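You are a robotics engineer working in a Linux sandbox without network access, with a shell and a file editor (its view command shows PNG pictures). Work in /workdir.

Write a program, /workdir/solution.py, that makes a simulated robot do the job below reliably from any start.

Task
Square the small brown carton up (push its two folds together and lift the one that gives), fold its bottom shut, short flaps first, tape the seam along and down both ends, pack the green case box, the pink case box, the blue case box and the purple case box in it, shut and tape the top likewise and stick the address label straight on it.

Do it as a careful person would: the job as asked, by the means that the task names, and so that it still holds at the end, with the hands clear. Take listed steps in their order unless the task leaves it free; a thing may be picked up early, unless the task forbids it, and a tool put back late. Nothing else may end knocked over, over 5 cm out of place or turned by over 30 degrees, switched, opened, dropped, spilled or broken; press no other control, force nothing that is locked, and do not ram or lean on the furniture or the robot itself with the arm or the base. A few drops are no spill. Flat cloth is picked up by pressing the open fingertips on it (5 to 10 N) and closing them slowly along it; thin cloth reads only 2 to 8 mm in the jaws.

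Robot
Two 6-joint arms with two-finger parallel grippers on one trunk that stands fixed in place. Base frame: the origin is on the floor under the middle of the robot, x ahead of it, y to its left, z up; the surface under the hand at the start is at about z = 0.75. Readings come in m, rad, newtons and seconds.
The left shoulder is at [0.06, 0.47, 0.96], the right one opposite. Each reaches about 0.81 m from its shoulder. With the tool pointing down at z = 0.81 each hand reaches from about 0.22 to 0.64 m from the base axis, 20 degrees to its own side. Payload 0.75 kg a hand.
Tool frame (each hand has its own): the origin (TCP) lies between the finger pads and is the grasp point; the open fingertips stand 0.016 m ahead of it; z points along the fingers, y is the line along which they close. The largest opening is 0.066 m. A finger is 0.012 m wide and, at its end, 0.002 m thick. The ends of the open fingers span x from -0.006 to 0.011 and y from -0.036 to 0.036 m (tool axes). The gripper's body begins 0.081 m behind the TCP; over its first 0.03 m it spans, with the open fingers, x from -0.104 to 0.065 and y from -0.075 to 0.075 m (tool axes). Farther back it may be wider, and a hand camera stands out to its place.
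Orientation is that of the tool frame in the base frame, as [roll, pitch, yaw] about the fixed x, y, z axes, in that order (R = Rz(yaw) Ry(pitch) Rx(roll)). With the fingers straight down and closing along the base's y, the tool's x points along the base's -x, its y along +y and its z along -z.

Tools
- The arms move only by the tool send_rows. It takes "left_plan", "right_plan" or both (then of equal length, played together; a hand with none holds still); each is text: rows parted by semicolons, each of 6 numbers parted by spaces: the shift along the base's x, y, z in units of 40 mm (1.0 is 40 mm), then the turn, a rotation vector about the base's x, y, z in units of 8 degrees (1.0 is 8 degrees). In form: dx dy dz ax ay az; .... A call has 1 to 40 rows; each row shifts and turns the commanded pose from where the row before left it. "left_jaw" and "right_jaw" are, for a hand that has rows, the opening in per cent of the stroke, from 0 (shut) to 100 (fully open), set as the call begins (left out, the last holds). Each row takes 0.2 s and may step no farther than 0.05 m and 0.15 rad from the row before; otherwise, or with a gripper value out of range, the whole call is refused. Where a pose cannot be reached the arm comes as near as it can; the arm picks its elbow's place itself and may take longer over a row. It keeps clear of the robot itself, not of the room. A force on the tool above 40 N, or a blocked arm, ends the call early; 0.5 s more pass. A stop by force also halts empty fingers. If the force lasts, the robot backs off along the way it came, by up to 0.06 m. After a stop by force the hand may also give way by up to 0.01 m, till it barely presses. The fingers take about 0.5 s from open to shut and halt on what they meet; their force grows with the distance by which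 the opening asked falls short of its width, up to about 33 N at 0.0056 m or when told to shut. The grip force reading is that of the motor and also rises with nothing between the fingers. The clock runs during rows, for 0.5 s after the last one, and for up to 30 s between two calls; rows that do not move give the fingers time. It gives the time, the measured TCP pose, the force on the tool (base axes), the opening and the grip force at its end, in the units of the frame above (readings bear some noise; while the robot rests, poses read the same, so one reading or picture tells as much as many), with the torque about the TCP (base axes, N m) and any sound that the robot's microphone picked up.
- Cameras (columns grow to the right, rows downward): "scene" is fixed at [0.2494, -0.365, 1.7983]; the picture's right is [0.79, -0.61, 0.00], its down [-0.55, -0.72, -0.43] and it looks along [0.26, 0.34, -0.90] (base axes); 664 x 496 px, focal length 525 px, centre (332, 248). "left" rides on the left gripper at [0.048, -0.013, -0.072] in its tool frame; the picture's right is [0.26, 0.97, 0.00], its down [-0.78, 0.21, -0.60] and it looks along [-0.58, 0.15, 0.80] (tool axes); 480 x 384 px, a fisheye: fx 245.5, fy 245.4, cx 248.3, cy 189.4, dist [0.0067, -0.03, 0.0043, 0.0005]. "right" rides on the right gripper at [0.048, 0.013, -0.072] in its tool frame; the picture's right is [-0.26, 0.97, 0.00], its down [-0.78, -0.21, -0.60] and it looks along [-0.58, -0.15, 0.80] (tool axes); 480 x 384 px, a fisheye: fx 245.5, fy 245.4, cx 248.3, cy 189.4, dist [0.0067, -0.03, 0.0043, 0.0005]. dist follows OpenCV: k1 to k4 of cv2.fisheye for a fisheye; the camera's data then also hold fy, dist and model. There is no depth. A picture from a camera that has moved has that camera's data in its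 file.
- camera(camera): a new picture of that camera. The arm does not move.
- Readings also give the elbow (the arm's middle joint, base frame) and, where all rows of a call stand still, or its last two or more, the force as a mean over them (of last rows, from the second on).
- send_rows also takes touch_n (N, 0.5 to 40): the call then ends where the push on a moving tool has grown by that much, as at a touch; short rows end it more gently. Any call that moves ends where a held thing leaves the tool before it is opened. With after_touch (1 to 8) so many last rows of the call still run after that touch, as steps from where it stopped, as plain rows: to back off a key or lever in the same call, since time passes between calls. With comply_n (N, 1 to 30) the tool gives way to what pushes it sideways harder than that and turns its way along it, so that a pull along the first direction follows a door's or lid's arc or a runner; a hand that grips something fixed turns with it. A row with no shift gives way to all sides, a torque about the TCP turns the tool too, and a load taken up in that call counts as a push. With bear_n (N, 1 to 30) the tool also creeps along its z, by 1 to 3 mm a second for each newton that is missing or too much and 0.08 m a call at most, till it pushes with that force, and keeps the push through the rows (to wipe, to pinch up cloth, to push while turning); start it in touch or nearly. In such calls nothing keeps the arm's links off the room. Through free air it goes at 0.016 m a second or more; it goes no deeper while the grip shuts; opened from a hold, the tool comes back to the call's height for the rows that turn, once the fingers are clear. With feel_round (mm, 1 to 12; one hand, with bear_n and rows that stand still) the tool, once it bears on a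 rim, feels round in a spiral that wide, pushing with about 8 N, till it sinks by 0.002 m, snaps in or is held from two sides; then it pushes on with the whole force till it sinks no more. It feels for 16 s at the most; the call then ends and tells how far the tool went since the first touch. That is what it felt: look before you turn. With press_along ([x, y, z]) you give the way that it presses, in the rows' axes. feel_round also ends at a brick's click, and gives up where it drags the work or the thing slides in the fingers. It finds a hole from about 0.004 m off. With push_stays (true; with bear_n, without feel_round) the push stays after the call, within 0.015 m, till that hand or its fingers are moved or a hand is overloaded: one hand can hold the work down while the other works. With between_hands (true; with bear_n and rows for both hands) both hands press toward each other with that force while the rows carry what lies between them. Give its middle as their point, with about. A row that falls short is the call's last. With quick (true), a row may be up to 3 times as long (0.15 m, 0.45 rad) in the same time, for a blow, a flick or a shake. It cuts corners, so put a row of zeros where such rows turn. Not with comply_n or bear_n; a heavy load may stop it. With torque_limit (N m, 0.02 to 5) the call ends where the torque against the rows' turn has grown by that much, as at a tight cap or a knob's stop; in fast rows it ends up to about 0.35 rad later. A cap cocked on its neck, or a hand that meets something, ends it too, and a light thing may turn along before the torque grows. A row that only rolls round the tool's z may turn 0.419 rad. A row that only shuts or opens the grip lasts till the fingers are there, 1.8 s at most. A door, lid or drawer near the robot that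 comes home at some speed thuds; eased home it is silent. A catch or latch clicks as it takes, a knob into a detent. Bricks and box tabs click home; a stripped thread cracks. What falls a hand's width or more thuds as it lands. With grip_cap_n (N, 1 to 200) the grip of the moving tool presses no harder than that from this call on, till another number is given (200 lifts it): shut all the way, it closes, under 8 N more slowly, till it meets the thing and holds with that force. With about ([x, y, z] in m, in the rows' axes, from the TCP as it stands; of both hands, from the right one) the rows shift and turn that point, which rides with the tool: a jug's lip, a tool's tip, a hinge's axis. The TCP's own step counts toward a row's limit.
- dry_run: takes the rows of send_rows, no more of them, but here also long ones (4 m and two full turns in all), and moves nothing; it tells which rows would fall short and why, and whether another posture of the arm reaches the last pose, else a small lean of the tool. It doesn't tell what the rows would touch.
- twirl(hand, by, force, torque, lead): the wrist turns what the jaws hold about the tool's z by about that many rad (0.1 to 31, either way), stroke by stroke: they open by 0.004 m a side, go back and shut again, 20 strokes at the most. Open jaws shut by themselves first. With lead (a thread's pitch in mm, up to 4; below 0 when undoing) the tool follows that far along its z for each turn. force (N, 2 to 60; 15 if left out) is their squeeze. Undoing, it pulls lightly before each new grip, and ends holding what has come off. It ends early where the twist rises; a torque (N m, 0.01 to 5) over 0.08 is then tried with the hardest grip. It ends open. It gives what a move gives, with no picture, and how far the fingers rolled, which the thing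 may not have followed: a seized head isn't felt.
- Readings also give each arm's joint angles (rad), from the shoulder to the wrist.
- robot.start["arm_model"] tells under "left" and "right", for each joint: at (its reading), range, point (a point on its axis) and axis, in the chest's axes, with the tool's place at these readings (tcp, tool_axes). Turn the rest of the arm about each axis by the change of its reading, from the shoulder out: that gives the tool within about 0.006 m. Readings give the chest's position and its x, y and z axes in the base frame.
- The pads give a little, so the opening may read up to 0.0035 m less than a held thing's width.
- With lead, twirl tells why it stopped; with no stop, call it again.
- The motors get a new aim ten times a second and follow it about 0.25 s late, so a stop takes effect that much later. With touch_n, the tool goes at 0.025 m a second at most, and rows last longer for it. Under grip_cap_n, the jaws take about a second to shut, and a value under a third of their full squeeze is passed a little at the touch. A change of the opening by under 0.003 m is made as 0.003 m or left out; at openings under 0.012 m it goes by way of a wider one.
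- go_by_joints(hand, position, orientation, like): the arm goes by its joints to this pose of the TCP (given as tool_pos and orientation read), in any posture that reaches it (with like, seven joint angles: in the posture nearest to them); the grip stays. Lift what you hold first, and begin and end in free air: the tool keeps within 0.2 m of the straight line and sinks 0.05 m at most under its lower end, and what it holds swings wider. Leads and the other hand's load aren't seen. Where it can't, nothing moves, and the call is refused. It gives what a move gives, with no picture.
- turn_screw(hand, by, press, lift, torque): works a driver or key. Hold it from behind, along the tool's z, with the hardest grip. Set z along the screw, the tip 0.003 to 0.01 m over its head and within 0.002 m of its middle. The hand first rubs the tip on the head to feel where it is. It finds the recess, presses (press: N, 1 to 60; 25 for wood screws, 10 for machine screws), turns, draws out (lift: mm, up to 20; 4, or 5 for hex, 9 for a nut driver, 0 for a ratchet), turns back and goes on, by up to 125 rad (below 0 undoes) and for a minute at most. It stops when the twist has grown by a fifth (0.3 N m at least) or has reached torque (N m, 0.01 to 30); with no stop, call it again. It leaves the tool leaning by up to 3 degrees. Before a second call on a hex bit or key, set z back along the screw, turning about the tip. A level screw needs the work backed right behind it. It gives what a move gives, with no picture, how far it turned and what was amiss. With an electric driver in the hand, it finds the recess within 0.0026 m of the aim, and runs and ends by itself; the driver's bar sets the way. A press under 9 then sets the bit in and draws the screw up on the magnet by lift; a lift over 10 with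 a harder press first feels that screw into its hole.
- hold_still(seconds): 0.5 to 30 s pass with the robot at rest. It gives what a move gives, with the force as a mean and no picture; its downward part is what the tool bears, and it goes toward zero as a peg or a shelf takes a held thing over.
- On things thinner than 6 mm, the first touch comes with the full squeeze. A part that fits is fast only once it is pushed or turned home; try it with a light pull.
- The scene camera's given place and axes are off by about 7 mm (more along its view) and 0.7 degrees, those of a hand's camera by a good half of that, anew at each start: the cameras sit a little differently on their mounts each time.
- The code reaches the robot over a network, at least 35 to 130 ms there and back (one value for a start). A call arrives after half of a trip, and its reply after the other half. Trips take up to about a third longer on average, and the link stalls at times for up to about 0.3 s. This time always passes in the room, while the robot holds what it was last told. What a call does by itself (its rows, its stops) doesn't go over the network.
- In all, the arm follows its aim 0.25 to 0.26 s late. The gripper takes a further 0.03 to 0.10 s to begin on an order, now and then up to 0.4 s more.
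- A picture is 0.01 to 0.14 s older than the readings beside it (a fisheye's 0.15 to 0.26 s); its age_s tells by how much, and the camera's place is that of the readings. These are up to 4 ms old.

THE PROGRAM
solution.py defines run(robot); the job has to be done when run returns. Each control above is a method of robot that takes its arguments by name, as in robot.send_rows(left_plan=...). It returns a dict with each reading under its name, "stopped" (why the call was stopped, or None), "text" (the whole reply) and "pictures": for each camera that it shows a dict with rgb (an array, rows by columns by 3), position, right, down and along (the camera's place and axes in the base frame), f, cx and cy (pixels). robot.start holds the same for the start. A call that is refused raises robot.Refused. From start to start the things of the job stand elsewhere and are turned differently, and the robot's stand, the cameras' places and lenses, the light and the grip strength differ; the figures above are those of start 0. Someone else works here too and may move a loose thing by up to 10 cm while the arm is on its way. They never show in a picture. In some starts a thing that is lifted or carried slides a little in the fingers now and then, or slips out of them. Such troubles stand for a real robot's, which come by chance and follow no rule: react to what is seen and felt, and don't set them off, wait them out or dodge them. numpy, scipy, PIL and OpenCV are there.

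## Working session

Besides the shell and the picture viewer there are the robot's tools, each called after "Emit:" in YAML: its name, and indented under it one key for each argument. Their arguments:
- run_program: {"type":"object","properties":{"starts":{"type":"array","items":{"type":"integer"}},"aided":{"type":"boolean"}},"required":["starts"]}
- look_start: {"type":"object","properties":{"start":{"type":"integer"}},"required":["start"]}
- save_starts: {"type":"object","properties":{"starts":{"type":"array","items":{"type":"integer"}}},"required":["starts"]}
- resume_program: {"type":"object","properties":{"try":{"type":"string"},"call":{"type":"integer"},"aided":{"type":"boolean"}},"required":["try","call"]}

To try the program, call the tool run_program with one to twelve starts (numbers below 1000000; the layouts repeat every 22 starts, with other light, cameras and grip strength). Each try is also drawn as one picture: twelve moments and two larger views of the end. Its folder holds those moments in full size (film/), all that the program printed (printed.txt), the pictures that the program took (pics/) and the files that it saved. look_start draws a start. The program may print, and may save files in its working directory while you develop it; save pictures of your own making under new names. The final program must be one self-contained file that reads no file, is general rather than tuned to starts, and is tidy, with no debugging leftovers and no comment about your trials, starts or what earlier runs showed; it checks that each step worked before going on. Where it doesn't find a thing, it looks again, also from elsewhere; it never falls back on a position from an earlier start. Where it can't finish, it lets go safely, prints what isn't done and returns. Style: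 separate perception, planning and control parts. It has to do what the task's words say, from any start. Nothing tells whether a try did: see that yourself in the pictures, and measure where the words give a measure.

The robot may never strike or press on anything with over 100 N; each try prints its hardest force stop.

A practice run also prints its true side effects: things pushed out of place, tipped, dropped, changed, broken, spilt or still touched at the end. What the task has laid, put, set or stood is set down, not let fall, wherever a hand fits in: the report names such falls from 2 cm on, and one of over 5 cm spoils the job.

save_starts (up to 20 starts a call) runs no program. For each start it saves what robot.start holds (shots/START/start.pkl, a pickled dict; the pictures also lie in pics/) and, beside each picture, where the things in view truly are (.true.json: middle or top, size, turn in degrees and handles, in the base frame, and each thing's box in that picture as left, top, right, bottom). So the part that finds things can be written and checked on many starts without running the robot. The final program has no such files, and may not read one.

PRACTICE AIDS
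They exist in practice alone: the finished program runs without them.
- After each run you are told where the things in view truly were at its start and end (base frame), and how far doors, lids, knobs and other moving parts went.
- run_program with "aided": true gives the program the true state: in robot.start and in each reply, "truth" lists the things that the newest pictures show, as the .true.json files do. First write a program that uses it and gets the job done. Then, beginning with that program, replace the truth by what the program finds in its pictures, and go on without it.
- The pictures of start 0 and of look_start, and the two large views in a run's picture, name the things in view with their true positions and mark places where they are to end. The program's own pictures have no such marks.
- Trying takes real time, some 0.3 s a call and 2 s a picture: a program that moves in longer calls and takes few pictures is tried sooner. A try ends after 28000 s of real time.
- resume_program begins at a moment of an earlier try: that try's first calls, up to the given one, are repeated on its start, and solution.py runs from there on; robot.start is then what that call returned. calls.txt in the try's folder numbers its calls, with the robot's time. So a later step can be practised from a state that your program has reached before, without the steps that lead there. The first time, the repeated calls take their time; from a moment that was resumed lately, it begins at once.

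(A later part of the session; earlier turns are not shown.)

Emit:
resume_program:
  try: "105_start12"
  call: 482
  aided: true

```text
start 12: the program ran to its end; ended at 1623 s after 428 calls; force stops 5, the hardest at 48 N; side effects: order carton left top is still touched; order carton right top is still touched; order pink was dropped, not set down; pink case box was let fall 18 cm into its place; picture: runs/108_start12/film.png
truly, at the start (base frame, m): green case box middle [0.321, 0.163, 0.769], turned 154.0 degrees; small brown carton inside top [0.424, -0.045, 0.838], turned -100.0 degrees; pink case box middle [0.347, 0.341, 0.769], turned 16.0 degrees; blue case box middle [0.507, 0.17, 0.769], turned -122.0 degrees; purple case box middle [0.644, -0.156, 0.769], turned 162.0 degrees; address label middle [0.654, 0.166, 0.825], turned -104.0 degrees; small brown carton front bottom flap middle [0.375, -0.037, 0.752], turned to 0.0 degrees (shut 90.0, open 0.0); small brown carton back bottom flap middle [0.345, -0.204, 0.762], turned to 0.0 degrees (shut 90.0, open 0.0); small brown carton left bottom flap middle [0.385, -0.003, 0.759], turned to 0.0 degrees (shut 90.0, open 0.0); small brown carton back wall middle [0.438, -0.22, 0.762], turned to 178.0 degrees (shut 90.0, open 0.0); small brown carton left wall middle [0.474, -0.019, 0.759], turned to 2.0 degrees (shut 90.0, open 0.0); small brown carton front top flap middle [0.56, -0.07, 0.752], turned to 0.0 degrees (shut 90.0, open 0.0); small brown carton left top flap middle [0.562, -0.035, 0.759], turned to 0.0 degrees (shut 90.0, open 0.0); small brown carton back top flap middle [0.53, -0.237, 0.762], turned to 0.0 degrees (shut 90.0, open 0.0); red tape gun middle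 [0.449, -0.453, 0.779], turned 5.0 degrees; label feeder middle [0.679, 0.159, 0.787], turned -104.0 degrees
truly, at the end (base frame, m): small brown carton middle [0.519, -0.086, 0.802], turned -90.0 degrees; green case box middle [0.481, -0.148, 0.776], turned -88.0 degrees; small brown carton inside top [0.432, -0.085, 0.758], turned -90.0 degrees; pink case box middle [0.397, -0.081, 0.784], turned 91.0 degrees; blue case box middle [0.391, -0.16, 0.807], turned -93.0 degrees; purple case box middle [0.487, -0.029, 0.776], turned 93.0 degrees; address label middle [0.654, 0.166, 0.825], turned -104.0 degrees; small brown carton right top flap middle [0.43, -0.168, 0.856], turned to 81.2 degrees (shut 90.0, open 0.0); small brown carton left top flap middle [0.434, -0.007, 0.832], turned to 112.7 degrees (shut 90.0, open 0.0); small brown carton left wall middle [0.432, 0.033, 0.802], turned to 87.8 degrees (shut 90.0, open 0.0); small brown carton right wall middle [0.432, -0.21, 0.802], turned to 87.8 degrees (shut 90.0, open 0.0); small brown carton back top flap middle [0.346, -0.092, 0.896], turned to 0.5 degrees (shut 90.0, open 0.0); small brown carton back wall middle [0.345, -0.092, 0.802], turned to 92.2 degrees (shut 90.0, open 0.0); small brown carton front top flap middle [0.519, -0.086, 0.896], turned to -0.1 degrees (shut 90.0, open 0.0); small brown carton back bottom flap middle [0.389, -0.092, 0.752], turned to 90.0 degrees (shut 90.0, open 0.0); small brown carton front bottom flap middle [0.476, -0.085, 0.752], turned to 90.0 degrees (shut 90.0, open 0.0)
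truly, parts that move: small brown carton front bottom flap turns from 90 (shut) to 0 (open) degrees: 0 at the start, 0 to 90.3 on the way, 90 at the end; small brown carton back bottom flap turns from 90 (shut) to 0 (open) degrees: 0 at the start, -2.8 to 90.3 on the way, 90 at the end; small brown carton left bottom flap turns from 90 (shut) to 0 (open) degrees: 0 at the start, 0 to 136.7 on the way, 89.7 at the end; small brown carton back wall turns from 90 (shut) to 0 (open) degrees: 178 at the start, 45 to 178 on the way, 92.2 at the end; small brown carton left wall turns from 90 (shut) to 0 (open) degrees: 2 at the start, 2 to 135 on the way, 87.8 at the end; small brown carton front top flap turns from 90 (shut) to 0 (open) degrees: 0 at the start, -0.5 to 1.4 on the way, -0.1 at the end; small brown carton left top flap turns from 90 (shut) to 0 (open) degrees: 0 at the start, 0 to 112.9 on the way, 112.7 at the end; small brown carton back top flap turns from 90 (shut) to 0 (open) degrees: 0 at the start, 0 to 2.5 on the way, 0.5 at the end
rt3 #770 t1401
  #783 STOP stopped in row 13 (right hand): the force on the tool passed its limit at 45 N (the readin
   at #783 _send:1270 < move:1297 < both:2177 < short_flaps:2187
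   #783  |L tip 421 -36 829 e(0 0 0) F(6 -8 1) g0.0 |R tip 424 -146 870 e(0 0 0) F(2 1 2) g0.3
    est [418 -95 804] yaw -1.4 roll 0 sh 1.8 up [65  2 44  0]
    tru [431 -85 802] yaw -1.1 t [ 0. -0.  1.] th [87.8] bot 90 ? ? 90 top 112 -0 77 0
Trouble at "top short": stopped in row 13 (right hand): the force on the tool passed its limit at 45 N (the readings are from after the stop); the commanded pose is now the measured one
== top_short3 #784 t1416
    est [422 -83 804] yaw -2.6 roll 0 sh 2.0 up [66  2 45  0]
    tru front [0.515, -0.084, 0.802] yaw -2.0 tilt 90 
== recover5 #805 t1457
    est [418 -96 804] yaw -1.4 roll 0 sh 1.9 up [66  2 45  0]
    tru [423 -97 802] yaw -1.2 t [0. 0. 1.] th [87.8] bot ? ? 90 90 top 66 -0 44 0
== slide_to_top_short4 #831 t1503
  #846 STOP stopped in row 13 (right hand): the force on the tool passed its limit at 42 N (the readin
   at #846 _send:1270 < move:1297 < both:2177 < short_flaps:2187
   #846  |L tip 420 -36 830 e(0 0 0) F(8 -8 1) g0.0 |R tip 423 -149 869 e(0 0 0) F(3 1 3) g0.0
    est [418 -96 804] yaw -1.4 roll 0 sh 1.9 up [67  2 45  0]
    tru [431 -88 802] yaw -1.1 t [0. 0. 1.] th [87.8] bot ? 90 ? 90 top 113 -0 79 0
Trouble at "top short": stopped in row 13 (right hand): the force on the tool passed its limit at 42 N (the readings are from after the stop); the commanded pose is now the measured one
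== top_short4 #847 t1520
    est [423 -88 804] yaw -2.2 roll 0 sh 1.9 up [67  2 46  0]
    tru front [0.515, -0.089, 0.802] yaw -2.0 tilt 90 
== recover6 #868 t1560
    est [418 -96 804] yaw -1.2 roll 0 sh 1.9 up [67  2 46  0]
    tru [423 -97 802] yaw -1.2 t [0. 0. 1.] th [87.8] bot ? ? 90 90 top 66 -0 45 0
== slide_to_top_short5 #894 t1606
  #909 STOP stopped in row 14 (right hand): the force on the tool passed its limit at 46 N (the readin
   at #909 _send:1270 < move:1297 < both:2177 < short_flaps:2187
   #909  |L tip 418 -35 831 e(0 0 0) F(7 -8 1) g0.0 |R tip 424 -148 866 e(0 0 0) F(3 2 2) g0.0
    est [418 -96 804] yaw -1.2 roll 0 sh 1.8 up [67  2 46  0]
    tru [432 -89 802] yaw -0.1 t [-0.  0.  1.] th [87.8] bot ? 90 ? 90 top 113 -0 81 0
FAILED top short #910 Halt('stopped in row 14 (right hand): the force on the tool passed its limit at 46 N (the readings are from after the stop); the commanded pose is now the measured one')
```

```bash
cd /workdir; ls; wc -l final/*; cat build.py; ls runs | tail -15
```

```text
__pycache__
build.py
exp
final
mk.sh
pics
runs
shots
solution.py
src
start0
tools
view
   164 final/a_geometry.py
   364 final/b_vision.py
   387 final/c_things.py
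   203 final/d_planning.py
   266 final/e_control.py
   134 final/f_looking.py
   377 final/g_boxes.py
   248 final/h_erecting.py
   125 final/i_folding.py
   238 final/j_taping.py
   118 final/k_label.py
   130 final/y_job.py
  2754 total
#!/usr/bin/env python3
"""build.py [final] | [from=RUNNO:step] [until=step] [trace=a,b] [truths=1] [looks=1] [extra=file]"""
import sys,glob,pickle,re
src=''.join(open(f).read() for f in sorted(glob.glob('/workdir/final/[a-y]_*.py')))
if sys.argv[1:]!=['final']:
    D=dict(a.split('=') for a in sys.argv[1:])
    for k in D:
        if D[k].isdigit(): D[k]=int(D[k])
    if 'trace' in D: D['trace']=D['trace'].split(',')
    if 'from' in D:
        no,step=D.pop('from').split(':'); d=glob.glob('/workdir/runs/%s*'%(no if '_' in no else no.zfill(3)))
        d=[x for x in d if x.endswith(no)] if '_' in no else d; assert len(d)==1,d
        D['resume']=d[0]+'/ck_%s.pkl'%step
        print('resume',d[0].split('/')[-1],re.search(r'== %s #(\d+)'%step,open((glob.glob(d[0]+'/log.txt')+[d[0]+'/printed.txt'])[0]).read()).group(1))
    src+='\nDEV=%r\n'%D+open('/workdir/tools/dev.py').read()
    if 'extra' in D: src+=open(D['extra']).read()
open('/workdir/solution.py','w').write(src)
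101_start14
101_start15
101_start16
102_start12
103_start12
104_start13
105_start12
105_start17
105_start18
105_start19
105_start20
105_start21
106_start12
107_start12
108_start12
```

```bash
cd /workdir; cat final/y_job.py; cat final/g_boxes.py
```

```text
# ======================================================================================
# The job
# ======================================================================================

MOST_TRIES = 10


class Job:
    """Chooses each step from how things stand, so that a step that went wrong is simply chosen again."""

    def __init__(self, robot):
        self.world = World()
        self.body = Body(robot, self.world)
        self.scout = Scout(self.body)
        self.boxes, self.erecting, self.folding, self.taping, self.labelling = [
            kind(self.body, self.scout) for kind in (Boxes, Erecting, Folding, Taping, Labelling)]
        self.tries, self.upset = collections.Counter(), False

    def _opening(self, carton):
        if carton.shear > -9:
            return 'stand', self.erecting.stand_up
        if near := self.boxes.in_way(0.56):
            return 'clear ' + near[0], lambda: self.boxes.clear_away(near)
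        if carton.is_flat and self.tries['flat'] < 4 and self.erecting.better_place():
            return 'flat', self.erecting.place_flat
        if far := self.boxes.in_way():
            return 'clear ' + far[0], lambda: self.boxes.clear_away(far)
        return 'square', self.erecting.square

    def _at(self, station, name, step):
        """The step, unless the carton has first to be brought to the station."""
        if self.erecting.stands_at(station):
            return name, step
        return 'slide to ' + name, lambda: self.erecting.slide(station)

    def _closing(self, carton, end):
        if carton.upper[[LEFT, RIGHT]].min() < 60:
            return self._at(FOLDING_STATION, end + ' short', lambda: self.folding.short_flaps(137 if end == 'bottom' else 124))
        if carton.upper[NEAR] < 26:
            return self._at(FOLDING_STATION, end + ' fork', self.folding.bend_near_flap)
        if carton.upper[[NEAR, FAR]].min() < 44:
            return self._at(FOLDING_STATION, end + ' long', self.folding.long_flaps)
        return self._at(TAPING_STATION, end + ' tape', lambda: self.taping.tape(end))

    def _on_carton(self):
        """The next step for the carton, or None."""
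        carton, sealed = Carton(self.world['carton']), self.taping.sealed
        if carton.roll:
            return ('flip', self.erecting.turn_over) if sealed else self._opening(carton)
        end = 'top' if carton.lower.min() > 45 else 'bottom'
        if astray := self.boxes.in_way():
            return 'clear ' + astray[0], lambda: self.boxes.clear_away(astray)
        for colour in COLOURS:
            if end == 'top' and colour not in self.boxes.packed:
                return self._at(PACKING_STATION, colour, lambda: self.boxes.pack(colour))
        if end not in self.taping.taped:
            return self._closing(carton, end)
        if end not in sealed:
            return end + ' inspect', lambda: self.taping.inspect(end)
        if end == 'bottom':
            return self._at(PACKING_STATION, 'flip', self.erecting.turn_over)
        if self.body.arms['left'].load is not None:
            return 'label', self.labelling.stick
        if not self.labelling.laid:
            return self._at(TAPING_STATION, 'peel', self.labelling.take)
        return ('label inspect', self.labelling.inspect) if self.labelling.skew is None else None

    def next_step(self):
        """The name and the action of what is to be done now, or None when nothing is left."""
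        if self.upset:
            return 'recover', self.recover
        if not self.scout.surveyed:
            return 'survey', self.scout.survey
        step = self._on_carton()
        needs_gun = step is not None and step[0] in ('bottom tape', 'top tape')
        if self.body.arms['right'].load is not None:
            return step if needs_gun else ('gun back', self.taping.put_gun)
        return ('gun', self.taping.take_gun) if needs_gun or 'gun' in self.world.fallen else step

    def _hands_off(self):
        for hand in HANDS:
            self.boxes.back_off(hand)

    def recover(self):
        """Takes the hands off what they touch, and finds out how things stand."""
        self._hands_off()
        self.boxes.set_down_held()
        if self.scout.surveyed:
            self.scout.take_stock()
            self.boxes.look_inside()
            for name in sorted(self.scout.lying - set(self.world.things)):
                self.scout.search(name)
        self.upset = False

    def attempt(self, name, step):
        self.tries[name] += 1
        try:
            step()
        except (Trouble, self.body.robot.Refused, ArithmeticError, LookupError, ValueError) as trouble:
            print(f'Trouble at "{name}": {trouble}')
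            self.upset = True

    def undone(self):
        done = {'squaring the carton': 'carton' in self.world and Carton(self.world['carton']).shear > -9,
                **{f'shutting and taping the {end}': end in self.taping.sealed for end in ('bottom', 'top')},
                **{f'packing the {colour} box': colour in self.boxes.packed for colour in COLOURS},
                'putting the tape gun back': 'gun' in self.scout.lying - self.world.fallen,
                'sticking the label on straight': self.labelling.skew is not None and abs(self.labelling.skew) < MOST_SKEW}
        return [what for what, is_done in done.items() if not is_done]

    def leave(self):
        """Puts down whatever is still held, and takes the hands out of the way."""
        if self.upset:
            self.attempt('hands off', self._hands_off)
        self.attempt('box down', self.boxes.set_down_held)
        for arm in self.body.arms.values():
            if arm.load is not None and arm.load.name not in COLOURS:
                self.attempt('put back', self.taping.put_gun if arm.load.name == 'gun' else self.labelling.put_back)
            self.attempt('park', functools.partial(self.scout.park, arm.hand))

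    def work(self):
        while (step := self.next_step()) and self.tries[step[0]] < MOST_TRIES * (3 if step[0] == 'recover' else 1):
            self.attempt(*step)
        self.leave()
        print('Not done: ' + ', '.join(self.undone()) if self.undone() else 'The job is done.')


def run(robot):
    Job(robot).work()
# ======================================================================================
# The steps: moving the boxes
# ======================================================================================

BOX_GRIP, BOX_WEIGHT = 12, 0.8
GAP_UNDER_BOX = 0.008
PACKING_TILT = 19
FLAT_THICKNESS = 0.008
HELD_DOUBT = (0.005, 0.001, 0.005, 2.5, 7, 2.5)
LEANS = (0, -15, 15, -30, 30, -45, 45, -55, 55)
CARRYING_LAZINESS = 0.6


def box_grip(lean, flip, skew=0):
    """The tool's pose in a box's frame: the jaws close on its long sides, a little above its middle."""
    return with_tip((0, 0, 0.002), rx(skew) @ ry(lean) @ frame(-Z, flip * Y))


def backed(pose, back, up=0.0):
    return shifted(pose, Z * up - pose[1][:, 2] * back)


def corners(shape):
    p = shape.panels
    return np.concatenate([p[:, 0] + a * p[:, 1] + b * p[:, 2] for a in (0, 0.25, 0.5, 0.75, 1) for b in (0, 0.5, 1)])


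class Skill:
    """What the steps have in common."""

    def __init__(self, body, scout):
        self.body, self.scout, self.world, self.arms = body, scout, body.world, body.arms

    @property
    def carton(self):
        return Carton(self.world['carton'])

    @property
    def doubt(self):
        """How far the standing carton's numbers may be off."""
        upper = self.carton.upper
        return carton_doubt(place=0.008, yaw=3, shear=4 if upper.max() < 45 else 1.5, upper=2 * (upper.min() < 85))

    def refine(self, doubt, *cameras):
        """With the hands near it: makes sure that the carton is still there, and takes up its place more closely."""
        before = self.carton
        if not self.scout.sees('carton', doubt, *cameras) or norm(self.carton.middle - before.middle) > 0.014:
            raise Trouble('the carton is not where it was')

    def confirm(self):
        """Makes sure, as far as the arms let it be seen from above, that the carton has not been moved."""
        trial = copy.deepcopy(self.world)
        trial.expect('carton', trial['carton'], carton_doubt(place=0.006, yaw=2))
        if trial.learn(self.body.view('scene'))['carton'] is False or norm(trial['carton'][:2] - self.carton.middle[:2]) > 0.009:
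            raise Trouble('the carton is not where it was')

    def still_there(self, name, before, *cameras, leave=None):
        """Tells whether a thing that a hand is about to take still lies as it did. If not, it is found anew;
        before that, `leave` names a hand and the pose to which it draws back."""
        seen = self.scout.sees(name, LYING_DOUBT, *cameras)
        now = self.world[name]
        if seen and norm(now[:2] - before[:2]) < 0.015 and abs(wrap(now[3] - before[3])) < 7:
            return True
        if leave:
            self.body.move(**dict([leave]))
        if not seen:
            self.scout.locate(name)
        return False

    def reach_in(self, hand, pose, back):
        """Lowers the open fingers about a thing. Where they land on something instead, the hand draws back."""
        self.body.move(0.03, **{hand: pose})
        if self.arms[hand].lag[2] > 0.008:
            self.body.move(**{hand: back})
            return False
        self.body.settle(hand, within=0.0025, tries=2)
        return True

    def holding(self, hand, pose):
        """The tool's pose at which the held thing has that pose."""
        return compose(pose, inverse(self.arms[hand].load.pose))

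    def _lost(self, hand):
        """Tells whether the load has left the fingers; if so, it is to be looked for on the table."""
        arm = self.arms[hand]
        if arm.load is None or arm.load.name == 'label' or arm.gap > 0.015:
            return False
        self.scout.lying.add(arm.load.name)
        self.world.fallen.add(arm.load.name)
        arm.load = None
        return True

    def _check_grip(self, hand):
        if self._lost(hand):
            raise Trouble(f'the {hand} hand has lost what it held')

    def check_load(self, hand, camera=None, doubt=HELD_DOUBT, backdrop=None):
        """Makes sure that the hand still holds its load. Takes up how that lies in the fingers, and tells whether it could."""
        self.body.move(**{hand: []}, rest=0.4)
        self._check_grip(hand)
        arm = self.arms[hand]
        load = arm.load
        pose = fit_held(self.body.view(camera or hand), load.shape, compose(arm.pose, load.pose), inverse(load.pose)[0], doubt, backdrop)
        if pose is not None:
            load.pose = compose(inverse(arm.pose), pose)
        return pose is not None

    def back_off(self, hand):
        """Ends any push, lets go of what is no load, and draws the hand back by the clearest of a few ways."""
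        body, arm = self.body, self.arms[hand]
        body.move(**{hand: []}, rest=1.0)
        self._lost(hand)
        if np.abs(arm.joints - PARKED[hand]).max() < 0.2:
            return
        arm.goal, arm.trim = arm.joints, np.zeros(6)
        body.move(0.03, **{hand: arm.goal}, jaws={hand: max(arm.opening, min(arm.gap + 0.014, WIDE))} if arm.load is None else {}, rest=0.4)
        room, here = body.room(hand), arm.wanted
        ways = [nearest(hand, backed(here, back, up), arm.goal) for back, up in ((0.05, 0.01), (0.04, 0.03), (0.02, 0.05), (0, 0.06))]
        ways = [q for q in ways if q is not None and np.abs(q - arm.goal).max() < 0.8]
        if ways:
            body.move(0.03, **{hand: max(ways, key=lambda q: room.clearance(q) + room.clearance((q + arm.goal) / 2))})

    def drag(self, hand, name, spot, goal, force, opening):
        """Presses the fingertips on a spot of a thing's top and slides it to the goal (x, y, yaw). They grip the
        better, the steeper they stand."""
        now = self.world[name]
        middle, swing = np.r_[now[:2], 0], goal[2] - now[3]

        def make(bearing, pitch, roll, push=0):
            axes = pointing(rz(bearing) @ X, pitch, roll)
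            path = [with_tip(middle + share * np.r_[goal[:2] - now[:2], 0] + rz(share * swing) @ (spot - middle),
                             rz(share * swing) @ axes) for share in (0, 0.5, 1)]
            way = np.r_[unit(goal[:2] - now[:2]) * 0.3, -1]
            on = [(*shifted(pose, Z * (0.004 + 0.005 * cos(pitch))), push * (way if k else -Z)) for k, pose in enumerate(path)]
            return [shifted(path[0], Z * 0.04), shifted(path[0], Z * 0.015), *on, shifted(path[-1], Z * 0.04)]

        options = [((90 - pitch) / 15, bearing, pitch, roll) for bearing in range(-90, 91, 15)
                   for pitch in (88, 78, 68, 60, 53, 46) for roll in (0, 180)]
        arguments = self.body.approach(hand, make, options, opening, without=[name])
        poses = make(*arguments, force)
        self.body.move(**{hand: poses[1]})
        self.body.settle(hand)
        self.body.move(0.03, **{hand: poses[2]}, rest=0.4)
        self.body.move(0.04, 15, **{hand: poses[3:5]}, rest=0.4)
        self.body.move(0.04, **{hand: [(*self.arms[hand].pose, -0.5 * force * Z), shifted(self.arms[hand].pose, Z * 0.05)]})
        now[[0, 1, 3]] = goal
        return now


class Boxes(Skill):
    """Picks boxes up and sets them down."""

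    def __init__(self, body, scout):
        super().__init__(body, scout)
        self.packed, self.origins, self.awkward = set(), {}, set()
        self.slots, self.tidy = [(-1, -1), (-1, 1), (1, -1), (1, 1)], True

    def _to_box(self, colour, lean, flip, skew):
        grip = compose(rigid_pose(self.world[colour]), box_grip(lean, flip, skew))
        return [backed(grip, 0.03, 0.025), backed(grip, 0.005, 0.022), grip, shifted(grip, Z * 0.06)]

    @staticmethod
    def _to_place(held, numbers):
        down = compose(rigid_pose(numbers), inverse(held))
        return [shifted(down, Z * 0.06), shifted(down, Z * GAP_UNDER_BOX)]

    def _grips_to(self, hand, colour, places):
        """The grips by which the hand can take the box up and set it down at one of the places. Those cost
        least that need little turning of the joints in between, which keeps the box low and steady."""
        room, grips = self.body.room(hand, [colour, OTHER[hand]], WIDE), []
        for lean, flip in itertools.product(LEANS, (1, -1)):
            with contextlib.suppress(NoRoom):
                skews = [(abs(lean) / 90 + abs(skew) / 15, lean, flip, skew) for skew in (0, -9, 9)]
                grip, q, cost = choose(room, functools.partial(self._to_box, colour), skews, PARKED[hand], 0.002)
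                setting_down = functools.partial(self._to_place, inverse(box_grip(lean, flip)))
                grips.append((cost + choose(room, setting_down, places, q, 0.005, laziness=CARRYING_LAZINESS)[2], *grip))
        return grips

    def pick(self, hand, colour, grips):
        """Takes the box up by one of those grips; tells whether it lay there and is held now."""
        body, arm = self.body, self.arms[hand]
        before = self.world[colour]
        grip = body.approach(hand, functools.partial(self._to_box, colour), grips, WIDE, 0.002, without=[colour])
        body.settle(hand, within=0.003, tries=1)
        if not self.still_there(colour, before, hand, 'scene'):
            return False
        poses = self._to_box(colour, *grip)
        body.move(**{hand: poses[1]})
        body.settle(hand)
        if not (self.still_there(colour, self.world[colour], hand, leave=(hand, poses[0])) and self.reach_in(hand, poses[2], poses[0])):
            return False
        body.move(jaws={hand: 0}, grip=BOX_GRIP, rest=1.2)
        if abs(arm.gap - before[6]) > 0.005:
            body.move(jaws={hand: WIDE}, rest=0.6)
            body.move(**{hand: poses[3]})
            self.world.forget(colour)
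            self.world.fallen.add(colour)
            raise Trouble(f'the {colour} box was not gripped')
        held = compose(inverse(arm.pose), rigid_pose(self.world[colour]))
        arm.load = Load(colour, (held[0] * [1, 0, 1], box_grip(*grip[:2])[1].T), Shape.block((0, 0, 0), box_size(before[6]), colour),
                        box_balls(before[6]), BOX_WEIGHT)
        self.origins[colour] = self.world[colour]
        self.world.forget(colour)
        self.scout.lying.discard(colour)
        body.move(**{hand: poses[3]}, rest=0.6)
        self._check_grip(hand)
        return True

    def put(self, hand, places):
        """Sets the held box on the table at the best of the places, each a cost and the box's numbers."""
        body, arm = self.body, self.arms[hand]
        make = functools.partial(self._to_place, arm.load.pose)
        (numbers,), q, _ = choose(body.room(hand, opening=WIDE), make, places, arm.goal, 0.002, laziness=CARRYING_LAZINESS)
        body.travel(hand, q)
        above, near = make(numbers)
        body.move(**{hand: near})
        body.settle(hand, within=0.003, tries=1)
        body.move(0.03, **{hand: shifted(near, -Z * (GAP_UNDER_BOX + 0.002))})
        self._check_grip(hand)
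        body.move(jaws={hand: WIDE}, rest=0.6)
        self.world.expect(arm.load.name, numbers, LYING_DOUBT)
        self.scout.lying.add(arm.load.name)
        arm.load = None
        body.move(**{hand: above})

    def _places(self, hand, colour):
        """Free places for a box: aside for the left hand, and between the hands for the right one.
        The flat carton serves as a place, too."""
        if hand == 'left':
            spots = [(4 * abs(x - 0.4) + 3 * y, x, y) for x in (0.33, 0.40, 0.47, 0.54) for y in (0.44, 0.50, 0.56, 0.62)]
        else:
            spots = [(6 * abs(y - 0.02), x, y) for x in (0.34, 0.38, 0.42) for y in np.arange(-0.04, 0.13, 0.03)]
        others = [name for name in self.world.things if name not in (colour, 'carton')]
        width = (self.world if colour in self.world else self.origins)[colour][6]
        shape, card, places = Shape.joined([self.world.shape(name) for name in others]), self.world.shape('carton'), []
        for (cost, x, y), swing in itertools.product(spots, (0, -15, 15) if hand == 'left' else range(-90, 90, 15)):
            box = resting_box(x, y, heading([x, y, 0] - shoulder('left')) + swing, width)
            points = corners(BUILD[colour](box))
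            to_card = card.distance(points[points[:, 2] < TABLE + 0.001] + Z * FLAT_THICKNESS)
            if (shape.distance(points).min() > 0.018 and all(norm(self.world[name][:2] - [x, y]) > 0.115 for name in others)
                    and (to_card.min() > 0.018 or to_card.max() < 0.006)):
                box[2] += FLAT_THICKNESS * (to_card.max() < 0.006)
                places += [(cost + abs(swing) / 60, box + [0, 0, 0, half, 0, 0, 0]) for half in (0, 180)]
        return places

    def _draw_near(self, colour):
        """Slides a box that no hand can grip toward a shoulder and away from other things, as far as there is room."""
        now, tried = self.world[colour], []
        others = Shape.joined([self.world.shape(name) for name in self.world.things if name != colour])
        points, axes = corners(self.world.shape(colour)), rigid_pose(now)[1]
        for hand, bearing in itertools.product(HANDS, range(-100, 101, 20)):
            away = (now[:3] - shoulder(hand)) * [1, 1, 0]
            way = -rz(bearing) @ unit(away)
            spot = now[:3] + Z * (now[2] - TABLE) + axes[:, 0] * 0.025 * (way @ axes[:, 0])
            for length in np.arange(0.02, 0.17, 0.02):
                gap, line = others.distance(points + way * length).min(), away + way * length
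                if gap < min(0.012, others.distance(points).min()) or now[0] + way[0] * length < 0.35:
                    break
                reach = norm(line) - 0.1 * abs(cos(now[3] - heading(line))) ** 3
                cost = max(reach, 0.53) + 0.1 * length + 0.5 * norm(away) + max(0, 0.05 - gap)
                tried.append((cost, hand, spot, np.r_[(now[:3] + way * length)[:2], now[3]]))
        self.scout.park(*HANDS)
        for _, hand, spot, goal in sorted(tried, key=lambda t: t[0])[:30]:
            with contextlib.suppress(NoRoom):
                self.world.expect(colour, self.drag(hand, colour, spot, goal, 5, 0), 3 * LYING_DOUBT)
                self.scout.park(hand)
                return self.scout.locate(colour, 3 * LYING_DOUBT)
        raise Trouble(f'the {colour} box cannot be reached')

    def in_way(self, depth=1.0):
        """The boxes on the table, less far ahead than `depth`, that don't lie ready at the left side yet."""
        boxes = {colour: self.world[colour] for colour in COLOURS if colour in self.world}
        return sorted((colour for colour, box in boxes.items() if box[0] < depth and (box[1] < 0.39 or box[4] or colour in self.awkward)),
                      key=lambda colour: -boxes[colour][1])

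    def clear_away(self, colours):
        """Brings one of those boxes a stage nearer to its place at the left side."""
        for hand, colour in itertools.product(HANDS, colours):
            places = self._places(hand, colour)
            grips = self._grips_to(hand, colour, places)
            if grips:
                self.scout.park(OTHER[hand])
                if self.pick(hand, colour, grips):
                    self.put(hand, places)
                    self.awkward.discard(colour)
                    self.scout.look('scene')
                return
        self._draw_near(colours[0])

    def set_down_held(self):
        for hand, arm in self.arms.items():
            if arm.load is not None and arm.load.name in COLOURS:
                self.put(hand, self._places(hand, arm.load.name) + [(9, self.origins[arm.load.name])])

    def _into_slot(self, slot, width, held, half):
        """The way down into a corner of the carton. The box is tilted so that the hand stays between the flaps."""
        carton, poses = self.carton, []
        height = TABLE + 2 * CARD + box_size(width) @ [0, sin(PACKING_TILT), cos(PACKING_TILT)] / 2
        for along, near, up, tilt in ((0.04, 0.02, 0.20, 0.3), (0.058, 0.032, 0.125, 1), (0.058, 0.030, 0.075, 1),
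                                      (0.058, 0.028, 0.04, 1), (0.058, 0.032, GAP_UNDER_BOX, 1)):
            middle = np.r_[carton.at(along * slot[0], near * slot[1], 0)[:2], height + up]
            axes = rz(carton.yaw + 90) @ rx(PACKING_TILT * tilt * slot[1]) @ rz(half)
            poses.append(compose((middle, axes), inverse(held)))
        return poses

    def pack(self, colour):
        """Sets a box into the next corner of the open carton."""
        body, arm, ways, slot = self.body, self.arms['left'], [(0, 0), (0, 180)], self.slots[0]
        width = self.world[colour][6]
        room = Room('left', hand_balls('left', width + 0.008), [self.carton.shape], self.world.wall)

        def fitting(lean):
            make = functools.partial(self._into_slot, slot, width, inverse(box_grip(lean, 1)))
            try:
                return choose(room, make, ways, PARKED['left'], 0, 0.008)[2]
            except NoRoom:
                return np.inf

        costs = {lean: fitting(lean) + abs(lean) / 60 for lean in range(-30, 31, 6)}
        grips = [(cost, lean * flip, flip, 0) for lean, cost in costs.items() if cost < np.inf for flip in (1, -1)]
        if not grips:
            raise NoRoom('the left hand finds no way into the carton')
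        try:
            if not self.pick('left', colour, grips):
                return
        except NoRoom:
            return self.awkward.add(colour)
        self.scout.locate('carton', STANDING_DOUBT * carton_doubt(place=1, yaw=1))
        room = body.room('left', COLOURS, width + 0.002)
        (half,), q, _ = choose(room, functools.partial(self._into_slot, slot, width, arm.load.pose), ways, arm.goal, -0.003, 0.008)
        body.travel('left', q)
        self.check_load('left')
        self.confirm()
        poses = self._into_slot(slot, width, arm.load.pose, half)
        try:
            self._lower_inside(poses)
            self._check_grip('left')
            body.move(jaws={'left': width + 0.010}, rest=0.8)
            arm.load = None
            self.packed.add(colour)
            self.slots.remove(slot)
        finally:
            body.move(0.05, left=[pose for pose in poses[::-1] if pose[0][2] > arm.pose[0][2]] or poses[0])

    def _lower_inside(self, poses):
        """Where a fallen box may lie in the way, the hand feels its way down and stops on it."""
        body, arm = self.body, self.arms['left']
        body.move(left=poses[:2])
        body.settle('left')
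        floor = shifted(poses[-1], -Z * (GAP_UNDER_BOX + 0.001))
        if self.tidy:
            body.move(0.04, left=poses[2:])
            body.settle('left', within=0.003, tries=1)
            body.move(0.02, left=floor)
        else:
            body.move(0.04, left=poses[2])
            for share in np.linspace(0.1, 1, 10):
                if arm.lag[2] < 0.006:
                    body.move(0.02, left=between(poses[2], floor, share))

    def look_inside(self):
        """A box that has slipped from the fingers into the open carton counts as packed, in the nearest corner."""
        carton, lost = self.carton, self.world.fallen & set(COLOURS) - self.packed
        if not lost or carton.roll or carton.lower.min() < 45:
            return
        for bearing in (90, 150):
            self.scout.look_from('left', *carton.middle[:2], 0.34, bearing, 80, 0, TABLE + BOX[2])
            for colour in lost - self.packed:
                spot = box_inside(self.scout.view, carton, colour)
                if spot is not None:
                    self.world.forget(colour)
                    self.scout.lying.discard(colour)
                    self.packed.add(colour)
                    self.slots.remove(max(self.slots, key=lambda slot: spot @ slot))
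                    self.tidy = False
        self.scout.park('left')
```

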